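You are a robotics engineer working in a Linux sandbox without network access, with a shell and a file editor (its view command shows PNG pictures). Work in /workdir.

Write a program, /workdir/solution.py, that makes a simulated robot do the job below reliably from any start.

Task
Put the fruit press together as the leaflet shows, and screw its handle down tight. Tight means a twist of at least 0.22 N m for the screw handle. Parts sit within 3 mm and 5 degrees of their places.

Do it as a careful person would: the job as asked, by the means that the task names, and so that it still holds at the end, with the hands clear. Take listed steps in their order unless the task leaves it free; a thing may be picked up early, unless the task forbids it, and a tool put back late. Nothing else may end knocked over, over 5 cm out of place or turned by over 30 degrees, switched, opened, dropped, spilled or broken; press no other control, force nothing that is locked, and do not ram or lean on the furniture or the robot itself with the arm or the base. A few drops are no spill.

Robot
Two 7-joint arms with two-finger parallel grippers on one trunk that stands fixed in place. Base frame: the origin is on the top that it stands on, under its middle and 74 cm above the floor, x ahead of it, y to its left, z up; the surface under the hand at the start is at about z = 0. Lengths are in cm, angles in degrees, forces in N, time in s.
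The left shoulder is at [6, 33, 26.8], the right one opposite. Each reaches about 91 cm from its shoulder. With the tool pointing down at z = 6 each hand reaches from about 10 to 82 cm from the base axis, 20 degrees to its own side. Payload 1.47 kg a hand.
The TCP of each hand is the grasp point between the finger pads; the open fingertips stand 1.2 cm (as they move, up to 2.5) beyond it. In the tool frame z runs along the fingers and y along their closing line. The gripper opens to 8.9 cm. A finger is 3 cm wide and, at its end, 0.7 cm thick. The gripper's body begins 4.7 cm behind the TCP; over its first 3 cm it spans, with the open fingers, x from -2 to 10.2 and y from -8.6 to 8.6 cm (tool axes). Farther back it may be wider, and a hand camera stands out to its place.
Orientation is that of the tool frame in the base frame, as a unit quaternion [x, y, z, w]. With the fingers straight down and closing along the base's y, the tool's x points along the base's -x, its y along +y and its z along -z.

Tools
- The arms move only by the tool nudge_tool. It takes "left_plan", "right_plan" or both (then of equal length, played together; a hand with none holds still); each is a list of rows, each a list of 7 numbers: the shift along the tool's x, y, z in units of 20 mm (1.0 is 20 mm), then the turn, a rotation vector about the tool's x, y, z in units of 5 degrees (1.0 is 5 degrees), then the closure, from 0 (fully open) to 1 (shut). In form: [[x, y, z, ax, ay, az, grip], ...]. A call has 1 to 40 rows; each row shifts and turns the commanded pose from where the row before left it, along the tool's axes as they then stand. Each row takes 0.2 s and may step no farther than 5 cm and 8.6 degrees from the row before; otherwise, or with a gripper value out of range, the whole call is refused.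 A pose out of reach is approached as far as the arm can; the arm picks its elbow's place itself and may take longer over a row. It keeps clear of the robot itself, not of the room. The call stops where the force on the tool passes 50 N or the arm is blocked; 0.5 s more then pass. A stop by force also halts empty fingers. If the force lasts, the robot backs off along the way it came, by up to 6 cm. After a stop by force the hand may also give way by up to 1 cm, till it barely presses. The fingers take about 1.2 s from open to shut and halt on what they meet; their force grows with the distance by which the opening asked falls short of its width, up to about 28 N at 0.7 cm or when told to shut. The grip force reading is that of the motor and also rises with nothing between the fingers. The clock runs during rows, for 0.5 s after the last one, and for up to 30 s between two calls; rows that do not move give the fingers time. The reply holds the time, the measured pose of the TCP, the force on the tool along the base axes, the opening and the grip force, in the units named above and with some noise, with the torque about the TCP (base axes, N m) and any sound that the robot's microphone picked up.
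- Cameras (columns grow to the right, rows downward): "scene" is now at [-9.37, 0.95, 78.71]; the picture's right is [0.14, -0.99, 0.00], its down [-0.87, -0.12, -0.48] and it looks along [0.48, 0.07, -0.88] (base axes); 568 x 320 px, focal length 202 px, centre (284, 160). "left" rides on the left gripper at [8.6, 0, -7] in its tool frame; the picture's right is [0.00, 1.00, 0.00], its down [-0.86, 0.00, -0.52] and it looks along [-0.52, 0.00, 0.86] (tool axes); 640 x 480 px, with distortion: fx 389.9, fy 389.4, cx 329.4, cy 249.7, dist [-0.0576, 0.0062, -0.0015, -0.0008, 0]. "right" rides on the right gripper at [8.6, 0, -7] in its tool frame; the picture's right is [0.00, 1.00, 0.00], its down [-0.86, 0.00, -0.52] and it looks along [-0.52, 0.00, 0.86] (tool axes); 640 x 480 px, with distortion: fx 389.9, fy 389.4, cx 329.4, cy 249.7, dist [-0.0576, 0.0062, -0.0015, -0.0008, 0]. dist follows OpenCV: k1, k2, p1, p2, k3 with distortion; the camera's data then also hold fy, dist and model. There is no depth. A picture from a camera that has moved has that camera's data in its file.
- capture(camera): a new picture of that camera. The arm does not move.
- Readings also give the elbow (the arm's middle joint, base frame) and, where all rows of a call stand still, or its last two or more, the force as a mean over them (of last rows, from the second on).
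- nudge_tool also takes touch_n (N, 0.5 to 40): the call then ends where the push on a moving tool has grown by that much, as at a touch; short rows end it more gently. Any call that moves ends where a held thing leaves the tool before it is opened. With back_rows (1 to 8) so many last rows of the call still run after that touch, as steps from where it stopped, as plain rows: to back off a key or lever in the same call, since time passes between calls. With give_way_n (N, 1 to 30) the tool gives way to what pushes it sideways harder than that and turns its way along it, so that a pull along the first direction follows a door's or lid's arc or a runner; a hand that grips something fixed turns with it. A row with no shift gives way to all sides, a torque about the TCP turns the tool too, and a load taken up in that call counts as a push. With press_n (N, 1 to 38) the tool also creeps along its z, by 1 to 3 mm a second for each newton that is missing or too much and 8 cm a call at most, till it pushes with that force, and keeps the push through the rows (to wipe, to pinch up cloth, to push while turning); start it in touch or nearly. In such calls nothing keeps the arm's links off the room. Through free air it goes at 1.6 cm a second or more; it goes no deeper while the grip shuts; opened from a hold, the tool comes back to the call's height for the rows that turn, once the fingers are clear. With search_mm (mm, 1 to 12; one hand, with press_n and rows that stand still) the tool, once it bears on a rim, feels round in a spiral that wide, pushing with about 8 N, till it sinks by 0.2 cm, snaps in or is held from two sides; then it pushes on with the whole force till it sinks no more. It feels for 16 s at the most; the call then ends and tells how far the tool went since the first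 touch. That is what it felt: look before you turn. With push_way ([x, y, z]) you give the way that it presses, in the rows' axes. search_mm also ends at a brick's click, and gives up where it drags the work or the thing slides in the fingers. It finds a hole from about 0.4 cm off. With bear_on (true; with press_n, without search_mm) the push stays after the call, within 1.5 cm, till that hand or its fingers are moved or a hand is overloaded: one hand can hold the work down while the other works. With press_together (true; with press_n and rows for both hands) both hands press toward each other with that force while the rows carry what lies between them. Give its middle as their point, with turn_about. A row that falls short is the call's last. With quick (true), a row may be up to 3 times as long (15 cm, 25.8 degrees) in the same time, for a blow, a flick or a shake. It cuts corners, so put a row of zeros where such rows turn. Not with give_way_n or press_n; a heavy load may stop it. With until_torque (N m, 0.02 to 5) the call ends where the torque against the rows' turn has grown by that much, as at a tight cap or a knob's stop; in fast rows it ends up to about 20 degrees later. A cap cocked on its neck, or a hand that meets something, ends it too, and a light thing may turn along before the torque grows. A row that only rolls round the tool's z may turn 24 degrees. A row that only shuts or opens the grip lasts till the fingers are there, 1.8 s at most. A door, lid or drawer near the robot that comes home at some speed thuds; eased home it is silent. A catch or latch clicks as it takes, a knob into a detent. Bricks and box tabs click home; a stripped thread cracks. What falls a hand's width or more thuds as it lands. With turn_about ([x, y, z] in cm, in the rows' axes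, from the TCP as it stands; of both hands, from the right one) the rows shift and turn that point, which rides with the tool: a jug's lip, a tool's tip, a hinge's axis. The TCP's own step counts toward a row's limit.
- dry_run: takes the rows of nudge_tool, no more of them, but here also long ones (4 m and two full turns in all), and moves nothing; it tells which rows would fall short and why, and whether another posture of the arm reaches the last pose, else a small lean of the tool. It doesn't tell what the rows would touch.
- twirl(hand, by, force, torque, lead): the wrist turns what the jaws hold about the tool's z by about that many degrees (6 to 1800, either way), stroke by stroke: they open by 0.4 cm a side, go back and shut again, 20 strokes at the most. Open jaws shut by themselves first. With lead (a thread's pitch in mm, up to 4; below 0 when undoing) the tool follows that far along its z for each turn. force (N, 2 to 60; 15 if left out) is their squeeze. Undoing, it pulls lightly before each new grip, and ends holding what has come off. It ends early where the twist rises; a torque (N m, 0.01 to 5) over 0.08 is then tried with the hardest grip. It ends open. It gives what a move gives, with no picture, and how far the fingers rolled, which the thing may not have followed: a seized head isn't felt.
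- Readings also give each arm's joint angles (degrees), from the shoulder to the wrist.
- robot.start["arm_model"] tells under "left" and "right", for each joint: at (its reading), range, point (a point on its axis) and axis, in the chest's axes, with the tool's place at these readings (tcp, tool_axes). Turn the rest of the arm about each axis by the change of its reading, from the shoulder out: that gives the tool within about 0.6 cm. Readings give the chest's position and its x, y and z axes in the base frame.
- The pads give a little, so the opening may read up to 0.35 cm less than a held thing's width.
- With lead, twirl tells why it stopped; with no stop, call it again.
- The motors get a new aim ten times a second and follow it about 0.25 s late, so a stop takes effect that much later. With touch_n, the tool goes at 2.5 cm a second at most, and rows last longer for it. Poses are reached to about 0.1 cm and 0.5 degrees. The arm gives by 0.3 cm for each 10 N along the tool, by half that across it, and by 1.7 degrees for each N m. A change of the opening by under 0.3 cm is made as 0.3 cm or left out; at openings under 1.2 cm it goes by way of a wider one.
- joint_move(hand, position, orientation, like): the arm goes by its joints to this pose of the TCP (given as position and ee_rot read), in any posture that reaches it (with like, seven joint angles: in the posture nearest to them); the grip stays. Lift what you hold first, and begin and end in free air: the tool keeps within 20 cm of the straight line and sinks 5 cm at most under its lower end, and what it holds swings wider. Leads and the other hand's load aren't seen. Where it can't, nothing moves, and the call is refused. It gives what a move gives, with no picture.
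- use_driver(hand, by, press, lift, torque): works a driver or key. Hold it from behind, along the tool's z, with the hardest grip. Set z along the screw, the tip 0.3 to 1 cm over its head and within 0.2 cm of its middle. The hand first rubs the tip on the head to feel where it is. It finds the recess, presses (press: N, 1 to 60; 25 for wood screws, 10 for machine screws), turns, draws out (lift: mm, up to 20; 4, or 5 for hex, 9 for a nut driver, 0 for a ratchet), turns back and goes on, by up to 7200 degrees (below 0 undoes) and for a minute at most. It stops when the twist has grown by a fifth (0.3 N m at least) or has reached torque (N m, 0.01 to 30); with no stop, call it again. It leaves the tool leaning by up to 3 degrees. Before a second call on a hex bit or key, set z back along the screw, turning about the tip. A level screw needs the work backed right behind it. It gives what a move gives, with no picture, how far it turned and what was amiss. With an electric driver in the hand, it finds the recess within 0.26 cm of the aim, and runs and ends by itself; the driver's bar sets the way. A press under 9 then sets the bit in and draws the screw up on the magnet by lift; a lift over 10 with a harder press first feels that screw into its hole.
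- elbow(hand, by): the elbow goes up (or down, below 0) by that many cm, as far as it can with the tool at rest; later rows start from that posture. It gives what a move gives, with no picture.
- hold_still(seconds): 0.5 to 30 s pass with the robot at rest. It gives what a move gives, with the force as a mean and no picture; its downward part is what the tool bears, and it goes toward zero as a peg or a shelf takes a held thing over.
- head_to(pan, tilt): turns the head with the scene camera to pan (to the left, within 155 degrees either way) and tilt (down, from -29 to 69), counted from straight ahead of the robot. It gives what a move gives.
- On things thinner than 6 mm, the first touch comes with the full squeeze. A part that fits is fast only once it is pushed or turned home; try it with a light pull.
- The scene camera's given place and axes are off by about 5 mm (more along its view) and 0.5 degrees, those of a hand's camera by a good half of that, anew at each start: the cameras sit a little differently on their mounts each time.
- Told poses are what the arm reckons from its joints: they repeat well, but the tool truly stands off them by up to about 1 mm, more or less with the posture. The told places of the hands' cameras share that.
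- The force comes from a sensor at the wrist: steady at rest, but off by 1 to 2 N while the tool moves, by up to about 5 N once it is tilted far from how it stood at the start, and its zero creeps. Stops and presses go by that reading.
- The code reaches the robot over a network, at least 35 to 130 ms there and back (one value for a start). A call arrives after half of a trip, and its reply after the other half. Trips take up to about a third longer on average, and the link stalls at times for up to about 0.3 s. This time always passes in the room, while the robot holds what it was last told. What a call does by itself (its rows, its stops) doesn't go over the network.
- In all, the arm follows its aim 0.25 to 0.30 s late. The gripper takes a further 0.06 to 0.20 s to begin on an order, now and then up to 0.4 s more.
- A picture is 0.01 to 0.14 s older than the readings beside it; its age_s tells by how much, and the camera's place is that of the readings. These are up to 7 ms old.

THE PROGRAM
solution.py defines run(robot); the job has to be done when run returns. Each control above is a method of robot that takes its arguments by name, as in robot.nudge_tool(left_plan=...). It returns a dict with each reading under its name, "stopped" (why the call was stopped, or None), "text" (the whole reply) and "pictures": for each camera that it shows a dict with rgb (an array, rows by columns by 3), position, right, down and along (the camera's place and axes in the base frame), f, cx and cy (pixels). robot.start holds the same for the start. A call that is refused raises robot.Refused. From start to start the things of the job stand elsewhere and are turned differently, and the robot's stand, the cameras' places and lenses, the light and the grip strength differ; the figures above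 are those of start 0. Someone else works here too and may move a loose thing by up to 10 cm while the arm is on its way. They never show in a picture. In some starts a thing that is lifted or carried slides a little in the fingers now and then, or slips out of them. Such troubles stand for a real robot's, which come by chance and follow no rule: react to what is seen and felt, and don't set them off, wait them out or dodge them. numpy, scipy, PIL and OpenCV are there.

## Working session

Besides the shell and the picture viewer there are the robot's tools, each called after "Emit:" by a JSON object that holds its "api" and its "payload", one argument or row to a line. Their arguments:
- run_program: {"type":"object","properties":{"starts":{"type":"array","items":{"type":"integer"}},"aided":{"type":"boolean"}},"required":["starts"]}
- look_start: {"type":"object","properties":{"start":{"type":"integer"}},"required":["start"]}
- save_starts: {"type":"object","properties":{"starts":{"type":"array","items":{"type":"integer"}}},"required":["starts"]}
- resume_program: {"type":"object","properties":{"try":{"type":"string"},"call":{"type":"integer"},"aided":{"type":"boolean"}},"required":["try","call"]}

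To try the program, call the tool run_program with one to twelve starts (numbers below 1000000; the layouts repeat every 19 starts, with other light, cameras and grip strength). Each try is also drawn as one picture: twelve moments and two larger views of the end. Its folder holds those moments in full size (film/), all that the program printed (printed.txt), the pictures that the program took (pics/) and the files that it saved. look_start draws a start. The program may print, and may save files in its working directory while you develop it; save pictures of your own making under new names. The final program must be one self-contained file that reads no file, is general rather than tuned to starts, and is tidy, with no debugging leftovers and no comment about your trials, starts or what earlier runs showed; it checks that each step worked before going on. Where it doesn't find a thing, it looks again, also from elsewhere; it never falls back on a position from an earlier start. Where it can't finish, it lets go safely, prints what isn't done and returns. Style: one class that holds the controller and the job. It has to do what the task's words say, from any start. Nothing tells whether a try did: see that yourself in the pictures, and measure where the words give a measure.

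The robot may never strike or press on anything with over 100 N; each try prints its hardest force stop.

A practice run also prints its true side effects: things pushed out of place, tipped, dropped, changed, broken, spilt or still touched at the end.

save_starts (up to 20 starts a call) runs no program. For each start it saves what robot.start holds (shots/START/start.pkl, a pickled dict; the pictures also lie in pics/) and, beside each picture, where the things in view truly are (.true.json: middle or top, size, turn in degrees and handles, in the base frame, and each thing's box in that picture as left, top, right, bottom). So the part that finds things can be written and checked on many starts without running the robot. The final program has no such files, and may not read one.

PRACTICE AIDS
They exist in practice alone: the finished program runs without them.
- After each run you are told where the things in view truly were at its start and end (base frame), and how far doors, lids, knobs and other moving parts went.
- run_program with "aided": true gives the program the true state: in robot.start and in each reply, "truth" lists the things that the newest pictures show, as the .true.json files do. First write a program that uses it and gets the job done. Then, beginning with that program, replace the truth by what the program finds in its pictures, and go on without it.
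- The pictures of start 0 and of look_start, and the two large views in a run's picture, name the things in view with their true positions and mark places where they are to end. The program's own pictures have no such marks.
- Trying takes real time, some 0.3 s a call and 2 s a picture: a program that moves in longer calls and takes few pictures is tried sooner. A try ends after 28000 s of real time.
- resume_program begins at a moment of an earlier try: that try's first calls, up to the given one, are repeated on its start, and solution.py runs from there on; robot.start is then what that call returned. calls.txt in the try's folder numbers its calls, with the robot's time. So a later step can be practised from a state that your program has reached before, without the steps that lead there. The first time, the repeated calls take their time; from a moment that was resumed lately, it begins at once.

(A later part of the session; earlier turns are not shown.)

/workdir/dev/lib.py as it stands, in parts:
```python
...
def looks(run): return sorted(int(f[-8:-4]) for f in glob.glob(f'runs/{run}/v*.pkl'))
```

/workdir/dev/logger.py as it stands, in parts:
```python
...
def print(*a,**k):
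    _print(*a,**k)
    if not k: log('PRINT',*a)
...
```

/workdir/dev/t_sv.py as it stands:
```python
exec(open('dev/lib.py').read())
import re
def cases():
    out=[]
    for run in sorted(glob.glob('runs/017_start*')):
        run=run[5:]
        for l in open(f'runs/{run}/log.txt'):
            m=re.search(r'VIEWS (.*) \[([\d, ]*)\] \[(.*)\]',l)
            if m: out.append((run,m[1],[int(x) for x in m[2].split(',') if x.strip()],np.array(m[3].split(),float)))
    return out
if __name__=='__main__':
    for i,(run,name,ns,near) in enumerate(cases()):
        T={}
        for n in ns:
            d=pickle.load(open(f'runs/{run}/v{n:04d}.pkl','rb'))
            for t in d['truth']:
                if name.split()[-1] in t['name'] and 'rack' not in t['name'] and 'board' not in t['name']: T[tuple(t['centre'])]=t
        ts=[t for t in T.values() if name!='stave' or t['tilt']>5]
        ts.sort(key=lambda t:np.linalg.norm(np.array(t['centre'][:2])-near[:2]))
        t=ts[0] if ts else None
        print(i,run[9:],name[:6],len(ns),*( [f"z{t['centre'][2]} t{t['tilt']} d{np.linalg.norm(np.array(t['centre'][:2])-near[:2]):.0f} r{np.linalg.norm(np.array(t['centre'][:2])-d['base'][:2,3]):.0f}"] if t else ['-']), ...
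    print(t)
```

```bash
cd /workdir; grep -E "CAL|DROP" runs/021_start59/log.txt; ls runs/021_start59 | head -20; ls runs/021_start59/film; cat dev/lib.py | head -60
```

```text
[20 27] CAL right [32.19  1.94  0.  ] h-0.1 t0.0 [-0.09 -0.03  0.82] [0.06 0.05 0.34]
[45 67] CAL left [32.25  2.   -0.  ] h-0.1 t0.0 [-0.13  0.   -0.64] [ 0.01 -0.   -0.05]
[61 96] DROP sieve disc 4 10 [30.6   9.3  22.73]
[151 239] DROP stave 5 19 [43.65 28.46 29.99]
calls.txt
film
film.png
log.txt
pics
printed.txt
solution.py
v0008.pkl
v0011.pkl
v0014.pkl
v0017.pkl
v0020.pkl
v0023.pkl
v0027.pkl
v0033.pkl
v0036.pkl
v0039.pkl
v0042.pkl
v0045.pkl
v0048.pkl
00_0s.png
01_18s.png
02_48s.png
03_67s.png
04_92s.png
05_122s.png
06_164s.png
07_203s.png
08_262s.png
09_340s.png
10_437s.png
11_498s.png
import pickle,glob,os,sys
for f in ('a_head','b_geom','c_vis'): exec(open(f'/workdir/src/{f}.py').read())
np.set_printoptions(precision=3, suppress=True, linewidth=200)
def tool_of(d):
    p,R=d['pose']; T=frame(p); T[:3,:3]=R; return T
def load(f,corr=np.eye(4),w=None):
    d=pickle.load(open(f+'.pkl','rb')); v=new_view(d['pic'],corr); v.rgb=d['pic']['rgb']; v.truth=d.get('truth')
    v.tool=tool_of(d); v.w=d.get('w',8.88) if w is None else w
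    mask_fingers(v,v.tool,v.w); return v
def draw(v,items,scale=2,crop=None,screens=(),label=''):
    im=v.rgb[...,::-1].copy(); b=cv2.morphologyEx(v.free,cv2.MORPH_GRADIENT,np.ones((2,2)))>0; im[b]=(255,0,255)
    im=cv2.resize(im,None,fx=scale,fy=scale,interpolation=cv2.INTER_CUBIC); uv=np.zeros((1,2))
    for sh,T in items:
        uv=(project(v,carried(T,outline(v,sh,T,screens)[:,:3]))+.5)*scale-.5
        for u in uv:
            if np.all(np.abs(u)<1e4): cv2.circle(im,(int(u[0]*16),int(u[1]*16)),18,(0,255,0),-1,cv2.LINE_AA,4)
    if crop:
        c=np.clip(((uv.min(0)+uv.max(0))/2).astype(int),crop,np.array(im.shape[1::-1])-crop); im=im[c[1]-crop:c[1]+crop,c[0]-crop:c[0]+crop].copy()
    cv2.putText(im,label,(4,14),0,0.5,(0,255,255),1)
    return im
def sheet(ims,cols,f='/tmp/m.png'):
    ims=list(ims)
    while len(ims)%cols: ims.append(ims[0]*0)
    cv2.imwrite(f,np.vstack([np.hstack(ims[i:i+cols]) for i in range(0,len(ims),cols)]))
RUNS=['runs/009_start5']+[f'runs/010_start{i}' for i in (0,7,9,11,18)]
def truth(run,name): return [t for t in pickle.load(open(run+'/start.pkl','rb'))['truth'] if name in t['name']]
def desc(T): return f'{T[:3,3]} h{heading(T):.2f} t{tilt(T):.1f}'
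SH={s.name:s for s in (BASE,STAVE,HOOP,HANDLE,DISC,PLATE,SPACER,WASHER)}
def lv(run,n):
    d=pickle.load(open(f'runs/{run}/v{n:04d}.pkl','rb')); v=new_view(d['pic'],d['corr']); v.rgb=d['pic']['rgb']; v.truth=d['truth']; v.tool=d['tool']; v.w=d['w']; v.base=d['base']
    mask_fingers(v,v.tool,v.w); P=lambda n,T: SimpleNamespace(shape=SH[n],pose=T)
    v.held=d['held'] and P(*d['held']); v.loose=[P(*x) for x in d['loose']]; v.fitted=[P(n,v.base@T) for n,T in d['fitted']]
    v.press=[P('base',v.base)]+v.fitted if v.base is not None else []
    return v
def looks(run): return sorted(int(f[-8:-4]) for f in glob.glob(f'runs/{run}/v*.pkl'))
```

```bash
cd /workdir; python3 -c "
import cv2,numpy as np
a=cv2.imread('runs/021_start59/film/11_498s.png'); b=cv2.imread('runs/021_start59/film/10_437s.png'); print(a.shape)
cv2.imwrite('/tmp/m.png',np.hstack([b,a]))"; grep -n "SEARCH" runs/021_start59/log.txt | tail -1 | cut -c1-700; sed -n '/^\[262 /,/^\[268 /p' runs/021_start59/log.txt | cut -c1-250
```

```text
(400, 640, 3)
30:[51 78] SEARCH hoop [ 40.01 -18.4    0.61] h-10.5 t0.1; space [ 34.63 -33.06   0.89] h0.0 t0.0; space [ 43.31 -30.88   0.87] h-0.0 t0.1; washe [ 25.97 -32.67   1.25] h-0.0 t0.0; handl [ 25.97 -19.11   0.95] h89.9 t0.0; sieve [28.13 20.25  0.76] h-0.0 t0.0; press [29.55 38.12  0.72] h0.0 t0.1; stave [46.37 32.79  0.81] h93.4 t0.1; stave [41.61 26.08  0.81] h91.7 t0.3; stave [41.88 19.49  0.8 ] h92.7 t0.2; stave [46.17 39.44  0.8 ] h90.0 t0.1; stave [41.15 39.24  0.8 ] h-89.6 t0.2; stave [41.44 32.68  0.8 ] h-88.8 t0.1; stave [46.65 26.3   0.81] h92.1 t0.1; stave [46.9  19.69  0.8 ] h93.0 t0.1;
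[262 410]     l 18  [22.29, 10.04, 28.11] F [-0.1, -0.3, -0.5] Mz 0.0 w 8.83 J [32, -45, 20, 144, 10, 76, 52] E [-10, 40, 51]
[263 415] FALLEN stave near [18.12  9.46] [17.16  8.84  0.45] t90; truth [17.2, 8.8, 0.5] t90
[267 415] GRASP left stave [12.82  6.36  0.43] h22.5 t89.8 M 3.6 wound 91 slant 45 alpha 45 dry 60
[268 415]     l 30  [22.17, 11.28, 8.93] F [-9.5, 9.1, -4.3] Mz 0.3 w 4.88 J [109, -51, -90, 154, -16, 55, -107] E [18, 53, 45] stopped in row 30 (left hand): the force on the tool passed its limit at 58 N (the readings are from after the stop); the 
```

View /tmp/m.png

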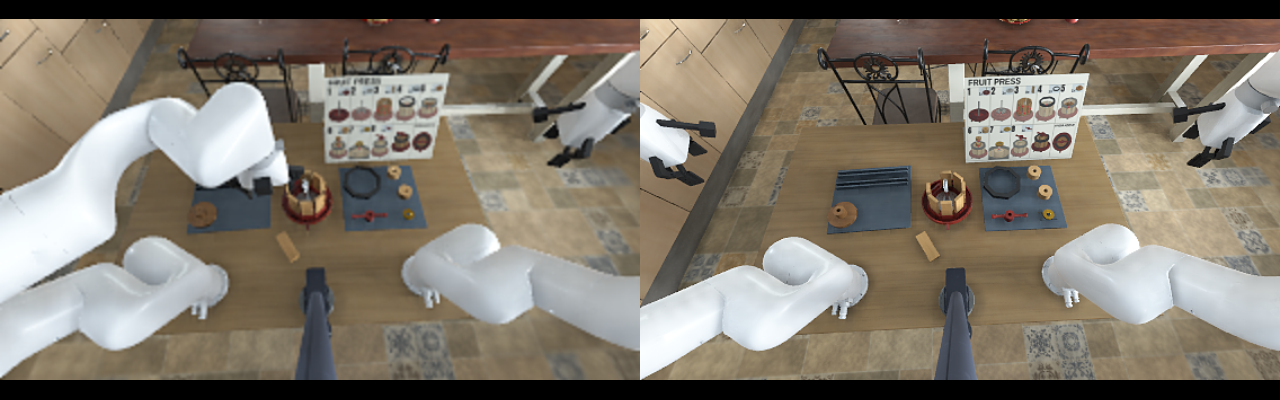

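```bash
cd /workdir; grep -E "CAL|DROP" runs/021_start62/log.txt | cut -c1-80; grep -B8 -A3 "passed its limit" runs/021_start62/log.txt | cut -c1-230 | head -30; echo; grep -E "CAL" runs/021_start66/log.txt| cut -c1-80; grep -m1 -B5 -A3 "passed its limit" runs/021_start66/log.txt | cut -c1-230; echo; grep -c FOLLOW runs/*/log.txt | grep -v ":0"
```

```text
[21 33] CAL right [22.45 21.98 -0.  ] h-0.1 t0.0 [-0.05 -0.02  0.14] [ 0.21 -0.1
[46 75] CAL left [22.35 22.01 -0.  ] h-0.0 t0.0 [ 0.08 -0.16 -0.32] [-0.07  0.23
[82 110] DROP sieve disc 9 26 [19.59 39.87 21.79]
[161 225] DROP stave 13 16 [28.05 22.03 16.51]
[365 542] DROP hoop 6 15 [26.85  8.08 22.6 ]
[420 643] DROP pressing plate 6 27 [12.6  47.44 25.01]
[344 513]     l 1  [18.31, 25.87, 13.12] F [0.1, 0.1, 0.2] Mz 0.0 w 1.89 J [55, -89, -28, 181, -28, 88, -79] E [-9, 58, 32]
[345 514]     l 3  [18.31, 25.84, 17.12] F [-0.2, 0.6, -0.2] Mz 0.01 w 1.89 J [60, -87, -23, 174, -23, 92, -78] E [-7, 59, 33]
[346 515]   fit is_seated stave 0.97 [-0.01  0.02  0.07] [ 0.01 -0.14  0.05]
[346 515] SEATED stave True
[347 515] GRASP right hoop [28.6   3.9   0.87] h-12.8 t0.1 P 1.45 wound 69 slant 0 alpha 0 dry 114
[348 515]     l 0 {'hand': 'left', 'by': 16.71} [18.31, 25.83, 17.12] F [0.0, 0.3, 0.1] Mz 0.0 w 1.89 J [46, -83, -12, 175, -13, 88, -90] E [-13, 54, 36] left hand out of reach, approached as far as the arm can: row 1
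[350 517]     l 13  [18.62, 25.59, 20.24] F [22.2, -16.7, -8.7] Mz -0.09 w 6.79 J [47, -78, -11, 169, -11, 90, -90] E [-12, 54, 38] stopped in row 3 (left hand): the arm was blocked (arm near the robot's body); the commanded pose 
[351 518]     l 0 {'hand': 'left', 'by': 12.229999999999997} [18.77, 25.43, 19.64] F [31.0, -24.7, -20.3] Mz -0.11 w 8.12 J [47, -78, -11, 170, -12, 88, -90] E [-12, 54, 38] left hand out of reach, approached as far as the arm can
[353 519]     l 18  [19.05, 25.36, 20.55] F [10.7, -2.3, 8.6] Mz -0.39 w 8.25 J [48, -74, -12, 167, -12, 89, -91] E [-11, 53, 40] stopped in row 2 (left hand): the force on the tool passed its limit at 60 N (the readings are from 
[354 520]     l 0 {'hand': 'left', 'by': 10.0} [18.96, 25.37, 20.39] F [9.0, -1.8, 5.0] Mz -0.32 w 7.9 J [48, -75, -12, 167, -11, 89, -90] E [-11, 54, 40] left hand out of reach, approached as far as the arm can: row 1
[356 521]     l 26  [29.22, 62.36, 29.34] F [-0.5, 0.4, 0.4] Mz 0.0 w 8.87 J [-15, -25, -32, 126, -12, 75, 10] E [-3, 34, 55]
[357 527]     r 21  [27.27, -1.87, 8.56] F [0.4, 0.3, 0.0] Mz 0.02 w 3.41 J [77, -3, -21, 147, -2, 36, -110] E [9, -30, 56]

[20 28] CAL right [32.31 -4.66 -0.01] h-0.8 t0.0 [ 0.22  0.23 -0.22] [-0.01 -0.0
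[45 68] CAL left [32.39 -4.67 -0.  ] h-0.6 t0.0 [ 0.   -0.17 -0.69] [ 0.03 -0.04
[478 800]     r 9  [61.24, -48.9, 29.83] F [0.6, -0.3, 0.3] Mz 0.01 w 8.88 J [-21, 47, -4, 36, 18, 116, -140] E [29, -42, 43]
[481 802]     r 11  [29.64, -33.8, 32.15] F [0.3, -0.4, 0.0] Mz -0.02 w 8.88 J [-9, -30, -4, 128, 10, 103, -150] E [-4, -32, 55]
[484 807]     r 6  [42.69, -33.86, 32.13] F [0.3, -0.2, -0.1] Mz 0.0 w 8.88 J [-7, -5, -4, 107, 13, 99, -147] E [8, -34, 56]
[485 811] SEARCH washe [ 28.29 -39.47   0.77] h-0.0 t0.0; handl [ 25.91 -23.98   0.73] h89.8 t0.1; space [ 58.88 -36.99   1.22] h1.2 t21.8; space [ 59.83 -46.03   0.69] h-0.7 t12.6;
[486 811] GRASP right spacer block [ 58.88 -36.99   1.22] h1.2 t21.8 P 4.8 wound 88 slant 22 alpha 0 dry 116
[487 811]     r 16  [62.58, -35.35, 24.24] F [-1.3, -0.4, 6.6] Mz -0.03 w 7.13 J [2, 34, -3, 65, -6, 96, -91] E [27, -32, 48] stopped in row 14 (right hand): the force on the tool passed its limit at 50 N (the readings are from af
[487 816] PRINT Trying again, since the right arm was held up on its way.
[488 816]     r 1  [62.47, -35.43, 24.0] F [-0.8, -0.4, 2.4] Mz -0.02 w 8.04 J [2, 35, -3, 65, -6, 96, -91] E [27, -32, 48]
[489 818]     r 3  [62.45, -35.41, 27.83] F [0.6, -0.5, -0.1] Mz -0.03 w 7.99 J [2, 36, -3, 56, -6, 104, -92] E [28, -32, 47]

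runs/015_start37/log.txt:1
runs/016_start56/log.txt:1
runs/017_start57/log.txt:1
runs/017_start64/log.txt:3
```

```bash
cd /workdir; grep -A14 "DROP pressing" runs/021_start62/log.txt | cut -c1-260; echo; sed -n '/DROP spacer/,/^\[486 /p' runs/021_start66/log.txt | grep -v "\]     [lr] " | cut -c1-200 | head -40
```

```text
[420 643] DROP pressing plate 6 27 [12.6  47.44 25.01]
[420 643] PRINT Trying again, since the pressing plate was let go.
[421 643]     l 1  [12.6, 47.44, 25.01] F [-0.2, 0.6, 0.5] Mz 0.01 w 0.99 J [-12, -89, -30, 157, -27, 104, -80] E [-23, 30, 32]
[422 645]     l 3  [12.63, 47.45, 29.11] F [-0.4, 0.3, 0.4] Mz 0.0 w 0.99 J [-10, -84, -27, 150, -24, 106, -79] E [-23, 31, 35]
[423 646]   fit is_seated pressing plate 0.00 [-0.  0.  0.] [ 0.  0. -0.]
[425 646]     l 0 {'hand': 'left', 'by': 15.490000000000002} [12.67, 47.41, 29.02] F [-0.3, 0.4, 0.6] Mz 0.01 w 0.99 J [-58, -68, -9, 152, -2, 95, -118] E [-8, 12, 42] left hand out of reach, approached as far as the arm can: row 1
[426 648]     l 17  [14.81, 41.64, 27.46] F [-0.4, 0.7, 0.5] Mz 0.01 w 8.87 J [-46, -77, -4, 157, 1, 101, -129] E [-13, 14, 38] stopped in row 6 (left hand): the arm was blocked (arm near the robot's body); the commanded pose is now the measured one
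[426 651] PRINT Stopped, since the left arm was held up on its way. Not done: fit 1 x pressing plate, fit 2 x spacer block, fit 1 x washer, fit 1 x handle, screw the handle tight.
[427 651]     l 0 {'hand': 'left', 'by': 11.590000000000003} [14.79, 41.67, 27.47] F [-0.3, 0.4, 0.2] Mz 0.01 w 8.87 J [-49, -77, -3, 157, 2, 101, -132] E [-12, 12, 38] left hand out of reach, approached as far as the arm can: row 1
[429 652]     l 9  [30.04, 61.97, 30.01] F [-0.1, 0.5, 0.6] Mz 0.0 w 8.87 J [-52, -20, 2, 125, 1, 75, -120] E [3, 29, 56]
[430 654] END st7.6 st7.6 st7.6 st7.6 st7.6 st7.6 st7.6 st7.6 ho12.1[ 0.05 -0.01] di3.8 pl2.7t9 bl2.1 bl2.1 wa1.9 ha2.0

[312 529] DROP spacer block 10 15 [33.56 -8.37 22.89]
[312 529] PRINT Trying again, since the spacer block was let go.
[315 531]   fit is_seated spacer block 0.38 [0.26 0.06 0.79] [-0.65  0.67 -0.01]
[318 535]   fit is_seated spacer block 0.25 [-0.09 -0.03  0.02] [-1.25  0.42 -0.02]
[321 539]   fit is_seated spacer block 0.26 [-0.05  0.12 -0.05] [-0.75 -0.28  0.01]
[321 539] SEATED spacer block False
[333 555] FALLEN spacer block near [33.55 -8.44] truth [32.2, -34.3, 2.1] t180 [34.4, -39.6, 2.1] t0
[334 555] GRASP right spacer block [ 34.61 -37.99   0.71] h-0.0 t0.0 P 4.8 wound 125 slant 0 alpha 0 dry 72
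[336 571]   fit approach spacer block 0.25 [ 0.22 -0.34  0.7 ] [ 0.01  0.02 -0.  ]
[339 576] SEARCH washe [ 28.29 -39.47   0.77] h-0.0 t0.0; handl [ 25.91 -23.98   0.73] h89.8 t0.1; space [ 34.21 -39.54   0.73] h0.0 t0.0; space [ 32.06 -34.21   0.78] h0.0 t0.0;
[340 576] GRASP right spacer block [ 34.21 -39.54   0.73] h0.0 t0.0 P 4.8 wound 77 slant 0 alpha 0 dry 74
[342 582]   fit approach spacer block 0.95 [ 0.14 -0.09  0.02] [ 0.04  0.05 -0.  ]
[347 588] SEAT spacer block [0. 0. 9.] h45.0 t0.0 gap 0
[349 593]   fit see_load spacer block 0.97 [0.08 0.07 0.02] [ 0.01  0.27 -0.  ]
[349 593]   fit see_load base 0.89 [ 0.03 -0.02  0.  ] [0.   0.   0.02]
[349 593] LOAD spacer block base moved [ 0.03 -0.02  0.    0.    0.    0.02]
[354 603]   fit is_seated spacer block 0.88 [-0.06 -0.1  -0.05] [0.07 0.06 0.  ]
[354 603] SEATED spacer block True
[355 603] GRASP right spacer block [ 32.06 -34.21   0.78] h0.0 t0.0 P 4.8 wound 87 slant 0 alpha 0 dry 76
[357 607]   fit approach spacer block 0.97 [ 0.12 -0.09 -0.04] [0.01 0.02 0.  ]
[362 614] SEAT spacer block [ 0.   0.  11.6] h45.0 t0.0 gap 0
[364 620] DROP spacer block 13 14 [32.29 -4.67 20.89]
[364 620] PRINT Trying again, since the spacer block was let go.
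[367 622]   fit is_seated spacer block 0.27 [-0.08  0.03  0.31] [-3.51  1.49 -0.  ]
[370 626]   fit is_seated spacer block 0.33 [-0.08 -0.03  0.03] [-1.05  1.34  0.01]
[373 630]   fit is_seated spacer block 0.18 [-0.07 -0.06 -0.2 ] [-3.52  0.71  0.  ]
[373 630] SEATED spacer block False
[385 647] FALLEN spacer block near [32.34 -4.71] truth [32.6, -1.0, 13.6] t40 [32.3, -4.8, 10.3] t0
[397 675] SEARCH washe [ 28.29 -39.47   0.77] h-0.0 t0.0; handl [ 25.91 -23.98   0.73] h89.8 t0.1; space [ 55.13 -44.68   1.39] h0.4 t9.6; space [ 28.38 -39.21   0.49] h0.1 t8.5;
[398 675] GRASP right spacer block [ 55.13 -44.68   1.39] h0.4 t9.6 P 4.8 wound 2 slant 22 alpha 24 dry 88
[400 682]   fit approach spacer block 0.18 [ 0.72 -0.42  0.85] [-0.02  0.02  0.  ]
[401 682] GRASP right spacer block [ 28.38 -39.21   0.49] h0.1 t8.5 P 4.8 wound 74 slant 8 alpha 0 dry 89
[404 689]   fit approach spacer block 0.23 [-0.82  0.69 -0.31] [ 0.01 -0.03 -0.  ]
[414 700] SEARCH washe [ 28.29 -39.47   0.77] h-0.0 t0.0; handl [ 25.91 -23.98   0.73] h89.8 t0.1; space [ 57.8  -45.72   0.74] h-0.5 t12.4;
[415 700] GRASP right spacer block [ 57.8  -45.72   0.74] h-0.5 t12.4 P 4.8 wound 2 slant 34 alpha 24 dry 93
[417 706]   fit approach spacer block 0.09 [ 0.48 -0.32  0.98] [ 0.06  0.01 -0.  ]
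[429 723] SEARCH washe [ 28.29 -39.47   0.77] h-0.0 t0.0; handl [ 25.91 -23.98   0.73] h89.8 t0.1; space [ 28.46 -39.27   0.72] h-0.0 t4.9;
[430 723] GRASP right spacer block [ 28.46 -39.27   0.72] h-0.0 t4.9 P 4.8 wound 74 slant 5 alpha 0 dry 98
[432 728]   fit approach spacer block 0.18 [-0.   -0.13 -0.15] [0.02 0.03 0.  ]
[444 742] SEARCH washe [ 28.29 -39.47   0.77] h-0.0 t0.0; handl [ 25.91 -23.98   0.73] h89.8 t0.1; space [ 28.43 -39.27   0.88] h-0.0 t6.2;
```

```bash
cd /workdir; grep CAL runs/021_start64/log.txt | cut -c1-60; sed -n '/DROP hoop/,$p' runs/021_start64/log.txt | grep -v "\]     [lr] " | cut -c1-200 | head -40; python3 -c "
import cv2,numpy as np,glob
f=sorted(glob.glob('runs/021_start64/film/*.png')); print(f)
cv2.imwrite('/tmp/m.png',np.hstack([cv2.imread(x) for x in (f[-3],f[-1])]))"
```

```text
[20 27] CAL right [33.51 10.11 -0.  ] h-1.3 t0.0 [ 0.12  0.0
[44 66] CAL left [33.65 10.08  0.01] h-1.6 t0.0 [-0.44  0.11
[299 506] DROP hoop 7 13 [30.2   2.8  22.59]
[299 506] PRINT Trying again, since the hoop was let go.
[302 509]   fit is_seated hoop 0.07 [-0.02  0.04 -0.2 ] [1.31 1.55 0.3 ]
[305 513]   fit is_seated hoop 0.09 [-0.09  0.06 -0.09] [-0.31  1.82 -0.59]
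[308 517]   fit is_seated hoop 0.14 [0.3  0.2  1.22] [-0.74 -1.66 -0.12]
[308 517] SEATED hoop False
[320 533] FALLEN hoop near [30.22  2.76] [31.38 -3.38  2.98] t161; truth [31.4, -3.4, 3.0] t161
[320 533] GRASP right hoop [31.42 -3.1   3.79] h-104.5 t160.6 none dry 67
[320 533] GRASP left hoop [31.42 -3.1   3.79] h-104.5 t160.6 none dry 67
[324 579] DRAG [31.38 -3.38  2.98] [27.15 -6.76  3.26]
[324 579] PRINT Trying again, since the fingers can't get at the hoop.
[338 598] FALLEN hoop near [26.8  -7.14] [28.41 -4.46  2.74] t163; truth [28.5, -4.5, 2.8] t164
[338 598] GRASP right hoop [28.43 -4.21  3.56] h-148.6 t163.2 none dry 72
[338 598] GRASP left hoop [28.43 -4.21  3.56] h-148.6 t163.2 none dry 72
[342 644] DRAG [28.41 -4.46  2.74] [24.01 -8.1   3.23]
[342 644] PRINT Trying again, since the fingers can't get at the hoop.
[356 662] FALLEN hoop near [23.89 -8.32] [24.23 -5.1   2.63] t164; truth [24.3, -5.1, 2.7] t165
[356 662] GRASP right hoop [24.23 -4.88  3.45] h-83.4 t164.5 none dry 77
[356 662] GRASP left hoop [24.23 -4.88  3.45] h-83.4 t164.5 none dry 77
[360 709] DRAG [24.23 -5.1   2.63] [28.81 -9.    3.27]
[360 709] PRINT Trying again, since the fingers can't get at the hoop.
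[374 727] FALLEN hoop near [28.8  -8.98] [26.65 -6.26  2.93] t167; truth [26.7, -6.3, 3.0] t168
[374 727] GRASP right hoop [26.7  -6.08  3.76] h-137.1 t167.0 none dry 82
[374 727] GRASP left hoop [26.7  -6.08  3.76] h-137.1 t167.0 none dry 82
[378 774] DRAG [26.65 -6.26  2.93] [ 25.58 -12.12   3.24]
[378 774] PRINT Trying again, since the fingers can't get at the hoop.
[392 791] FALLEN hoop near [ 25.62 -12.18] [26.12 -8.98  3.04] t168; truth [26.2, -9.0, 3.0] t169
[392 791] GRASP right hoop [26.22 -8.84  3.87] h130.2 t168.2 none dry 87
[392 791] GRASP left hoop [26.22 -8.84  3.87] h130.2 t168.2 none dry 87
[396 837] DRAG [26.12 -8.98  3.04] [30.68 -5.25  3.44]
[396 837] PRINT Trying again, since the fingers can't get at the hoop.
[410 855] FALLEN hoop near [30.65 -5.22] [27.82 -7.66  2.81] t169; truth [27.9, -7.7, 2.8] t169
[410 855] GRASP right hoop [27.94 -7.55  3.64] h-95.3 t168.7 none dry 92
[410 855] GRASP left hoop [27.94 -7.55  3.64] h-95.3 t168.7 none dry 92
[414 901] DRAG [27.82 -7.66  2.81] [ 23.41 -11.33   3.25]
[414 901] PRINT Trying again, since the fingers can't get at the hoop.
[428 920] FALLEN hoop near [ 23.25 -11.48] truth [25.3, -9.1, 3.0] t168
[434 960] SEARCH space [ 41.74 -21.92   1.  ] h-0.0 t0.1; space [ 34.78 -22.95   1.  ] h-0.0 t0.1; washe [ 26.11 -22.56   1.33] h0.0 t0.0; handl [26.04 -9.03  0.91] h-89.6 t0.1; press [24.17 52.6   0.
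[435 960] GRASP right hoop [25.15 -9.16  1.1 ] h-3.0 t0.0 P 1.45 wound 101 slant 0 alpha 0 dry 100
[437 966]   fit approach hoop 0.54 [-0.07  0.05  0.07] [-4.7   4.25  2.12]
['runs/021_start64/film/00_0s.png', 'runs/021_start64/film/01_32s.png', 'runs/021_start64/film/02_70s.png', 'runs/021_start64/film/03_136s.png', 'runs/021_start64/film/04_193s.png', 'runs/021_start64/film/05_277s.png', 'runs/021_start64/film/06_389s.png', 'runs/021_start64/film/07_564s.png', 'runs/021_start64/film/08_757s.png', 'runs/021_start64/film/09_1000s.png', 'runs/021_start64/film/10_1204s.png', 'runs/021_start64/film/11_1272s.png']
```

```bash
cd /workdir; grep -m1 -B9 -A14 "missed the sieve" runs/021_start60/log.txt | cut -c1-235 | sed -E 's/ +/ /g'; grep -l "missed" runs/01[4-9]*/printed.txt runs/02*/printed.txt; cat runs/018*/printed.txt
```

```text
[47 68] l 20 [31.34, 23.94, 32.22] F [0.1, -0.4, -0.4] Mz -0.02 w 8.89 J [67, -36, -43, 124, -5, 100, -127] E [4, 47, 53]
[50 74] l 6 [44.22, 24.36, 32.19] F [0.3, -0.3, -0.7] Mz -0.02 w 8.89 J [80, -2, -74, 102, 11, 99, -145] E [11, 34, 56]
[51 80] SEARCH hoop [ 41.19 -27.36 0.85] h2.9 t0.1; space [ 34.71 -38.08 0.83] h0.0 t0.0; space [ 42.97 -38.07 0.87] h-0.0 t0.0; washe [ 26. -37.67 1.25] h-0.0 t0.0; handl [ 26.01 -24.1 0.85] h-90.1 t0.0; sieve [30.65 18.6
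[52 80] GRASP left sieve disc [30.65 18.67 0.83] h-0.0 t0.0 P 2.4 wound 75 slant 0 alpha 0 dry 18
[53 80] l 11 [30.7, 18.61, 9.3] F [0.0, 0.1, -0.3] Mz 0.0 w 4.44 J [60, -26, -34, 163, -22, 41, -89] E [4, 42, 55]
[54 89] fit approach sieve disc 0.92 [ 0.04 0.03 -0.05] [-0. 0.03 0. ]
[55 89] l 1 [30.7, 18.7, 6.49] F [0.0, 0.1, -0.5] Mz 0.0 w 4.44 J [61, -20, -36, 165, -21, 33, -90] E [6, 40, 56]
[56 91] l 6 {'touch_n': 8} [30.64, 18.66, 4.2] F [0.0, 0.0, -0.1] Mz 0.0 w 4.44 J [63, -14, -38, 166, -19, 27, -92] E [8, 37, 56]
[57 93] l 1 [30.65, 18.66, 4.19] F [-0.2, -0.2, -0.2] Mz 0.0 w 0.0 J [63, -14, -38, 166, -19, 26, -92] E [8, 37, 56]
[57 95] PRINT Trying again, since the fingers missed the sieve disc.
[58 95] l 1 [30.65, 18.66, 4.19] F [-0.1, 0.0, -0.2] Mz 0.0 w 1.01 J [63, -14, -38, 166, -19, 26, -92] E [8, 37, 56]
[59 96] l 3 [30.65, 18.66, 8.26] F [0.3, -0.2, -0.5] Mz 0.0 w 1.01 J [60, -24, -34, 164, -22, 38, -89] E [4, 41, 55]
[61 97] l 12 [34.36, 19.57, 28.17] F [0.1, -0.2, -0.3] Mz -0.01 w 8.89 J [79, -28, -53, 123, -4, 92, -131] E [8, 45, 54]
[64 101] l 9 [26.77, 20.06, 28.14] F [0.0, -0.2, -0.5] Mz -0.01 w 8.89 J [78, -52, -32, 141, -21, 91, -142] E [5, 54, 48]
[67 104] l 18 [31.42, 14.51, 28.07] F [0.1, -0.1, -0.1] Mz 0.0 w 8.89 J [48, -37, -12, 141, -3, 71, -41] E [-2, 44, 53]
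[70 108] l 18 [33.89, 21.29, 28.08] F [0.0, 0.0, -0.6] Mz 0.0 w 8.89 J [13, -38, 11, 142, 2, 73, 61] E [-8, 35, 53]
[71 113] FALLEN sieve disc near [30.65 18.66] [35.72 16.74 1.96] t0; truth [35.8, 16.8, 2.0] t0
[72 113] GRASP left sieve disc [35.72 16.74 0.76] h76.8 t0.3 P 2.4 wound 31 slant 0 alpha 0 dry 23
[73 113] l 33 [35.72, 16.84, 9.06] F [0.1, 0.0, -0.1] Mz 0.01 w 3.6 J [69, -14, -42, 154, -15, 38, -138] E [8, 38, 56]
[74 135] fit approach sieve disc 0.89 [0.03 0.01 0.02] [-0.04 -0.11 -0. ]
[75 135] l 13 {'touch_n': 8} [35.71, 16.76, 4.2] F [0.2, -0.1, 0.0] Mz 0.0 w 3.6 J [73, -3, -45, 156, -4, 26, -147] E [10, 32, 56]
[76 139] l 1 [35.72, 16.76, 4.2] F [-0.2, 0.2, 0.6] Mz 0.02 w 2.42 J [72, -3, -45, 156, -4, 26, -147] E [10, 32, 56]
[77 140] l 3 [35.75, 16.73, 6.81] F [0.3, 0.0, -1.8] Mz 0.0 w 2.42 J [70, -9, -43, 155, -11, 32, -141] E [9, 35, 56]
[78 142] SEAT sieve disc [0. 0. 2.6] h105.0 t0.0 gap 5.9
runs/014_start37/printed.txt
runs/015_start20/printed.txt
runs/015_start42/printed.txt
runs/020_start57/printed.txt
runs/020_start64/printed.txt
runs/021_start60/printed.txt
The press is put together and its handle is tight.
The press is put together and its handle is tight.
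The press is put together and its handle is tight.
```

```bash
cd /workdir
cat dev/ed.py; cat dev/t_ask.py; python3 - <<'E'
exec(open('dev/lib.py').read())
import time
print([n for n in looks('021_start66') if 360<n<400])
E
```

```text
def sub(s,a,b):
    assert s.count(a)==1,(s.count(a),a)
    return s.replace(a,b)
def cut(s,a,b,new): i=s.index(a); j=s.index(b,i) if b else len(s); return s[:i]+new+s[j:]
class F:
    def __init__(s,n): s.p=f'/workdir/src/{n}.py' if '/' not in n else n; s.t=open(s.p).read()
    def sub(s,a,b): s.t=sub(s.t,a,b); s.w(); return s
    def cut(s,a,b,new): s.t=cut(s.t,a,b,new); s.w(); return s
    def w(s): open(s.p,'w').write(s.t)
g,v,d=F('b_geom'),F('c_vis'),F('d_job')
exec(open('dev/t_sv.py').read().split("if __name__")[0]); exec(open('src/d_job.py').read())
C=cases()
def job(run,ns):
    V=[lv(run,n) for n in ns]; v=V[0]; j=FruitPressJob.__new__(FruitPressJob)
    j.arms=[SimpleNamespace(name=n,side=s,shoulder=np.array([6,33*s]),base=v.base) for n,s in (('left',1),('right',-1))]; j.arm=j.arms[0]; j.held=None; j.failed=[]
    j.loose=list(v.loose); j.fitted=[SimpleNamespace(shape=p.shape,pose=inverse(v.base)@p.pose) for p in v.fitted]
    for p in j.loose: p.exact=False
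    st=max(([p for p in lv(run,n).loose if p.shape is STAVE] for n in looks(run)[13:17]),key=len)
    j.rails=[r@inverse(p.pose) for p in st for r in RAILS]
    it=iter(V); j.look_at=lambda *a: next(it,None); j.use=lambda a: setattr(j,'arm',a); j.reachable=lambda *a: True
    return j,V
if __name__=='__main__':
  for i in eval(sys.argv[1]):
    run,name,ns,near=C[i]; sh=SH[name]; j,V=job(run,ns)
    T={tuple(t['centre']):t for w in V for t in w.truth if name.split()[-1] in t['name'] and 'rack' not in t['name'] and 'board' not in t['name']}.values()
    t0=time.process_time(); j.search_fallen(sh,near); dt=time.process_time()-t0; o=f'{i} {name[:4]} {dt:.0f}s'
    pickle.dump([(p.shape.name,p.pose,p.exact) for p in j.loose],open(f'/tmp/found{i}.pkl','wb'))
    for p in j.loose:
        if p.exact:
            t=min(T,key=lambda t:np.linalg.norm(middle_of(p)-t['centre'])); e=np.linalg.norm(middle_of(p)-t['centre']); a=abs(tilt(p.pose)-t['tilt'])
            if sh.reversible: a=min(a,abs(180-tilt(p.pose)-t['tilt']))
            o+=f" t{tilt(p.pose):.0f}"+(f"!e{e:.1f}/{a:.0f}" if e>0.35 or a>4.5 else '')
    print(o,flush=True)
[367, 370, 373, 376, 379, 382, 385, 388, 391, 394, 397]
```

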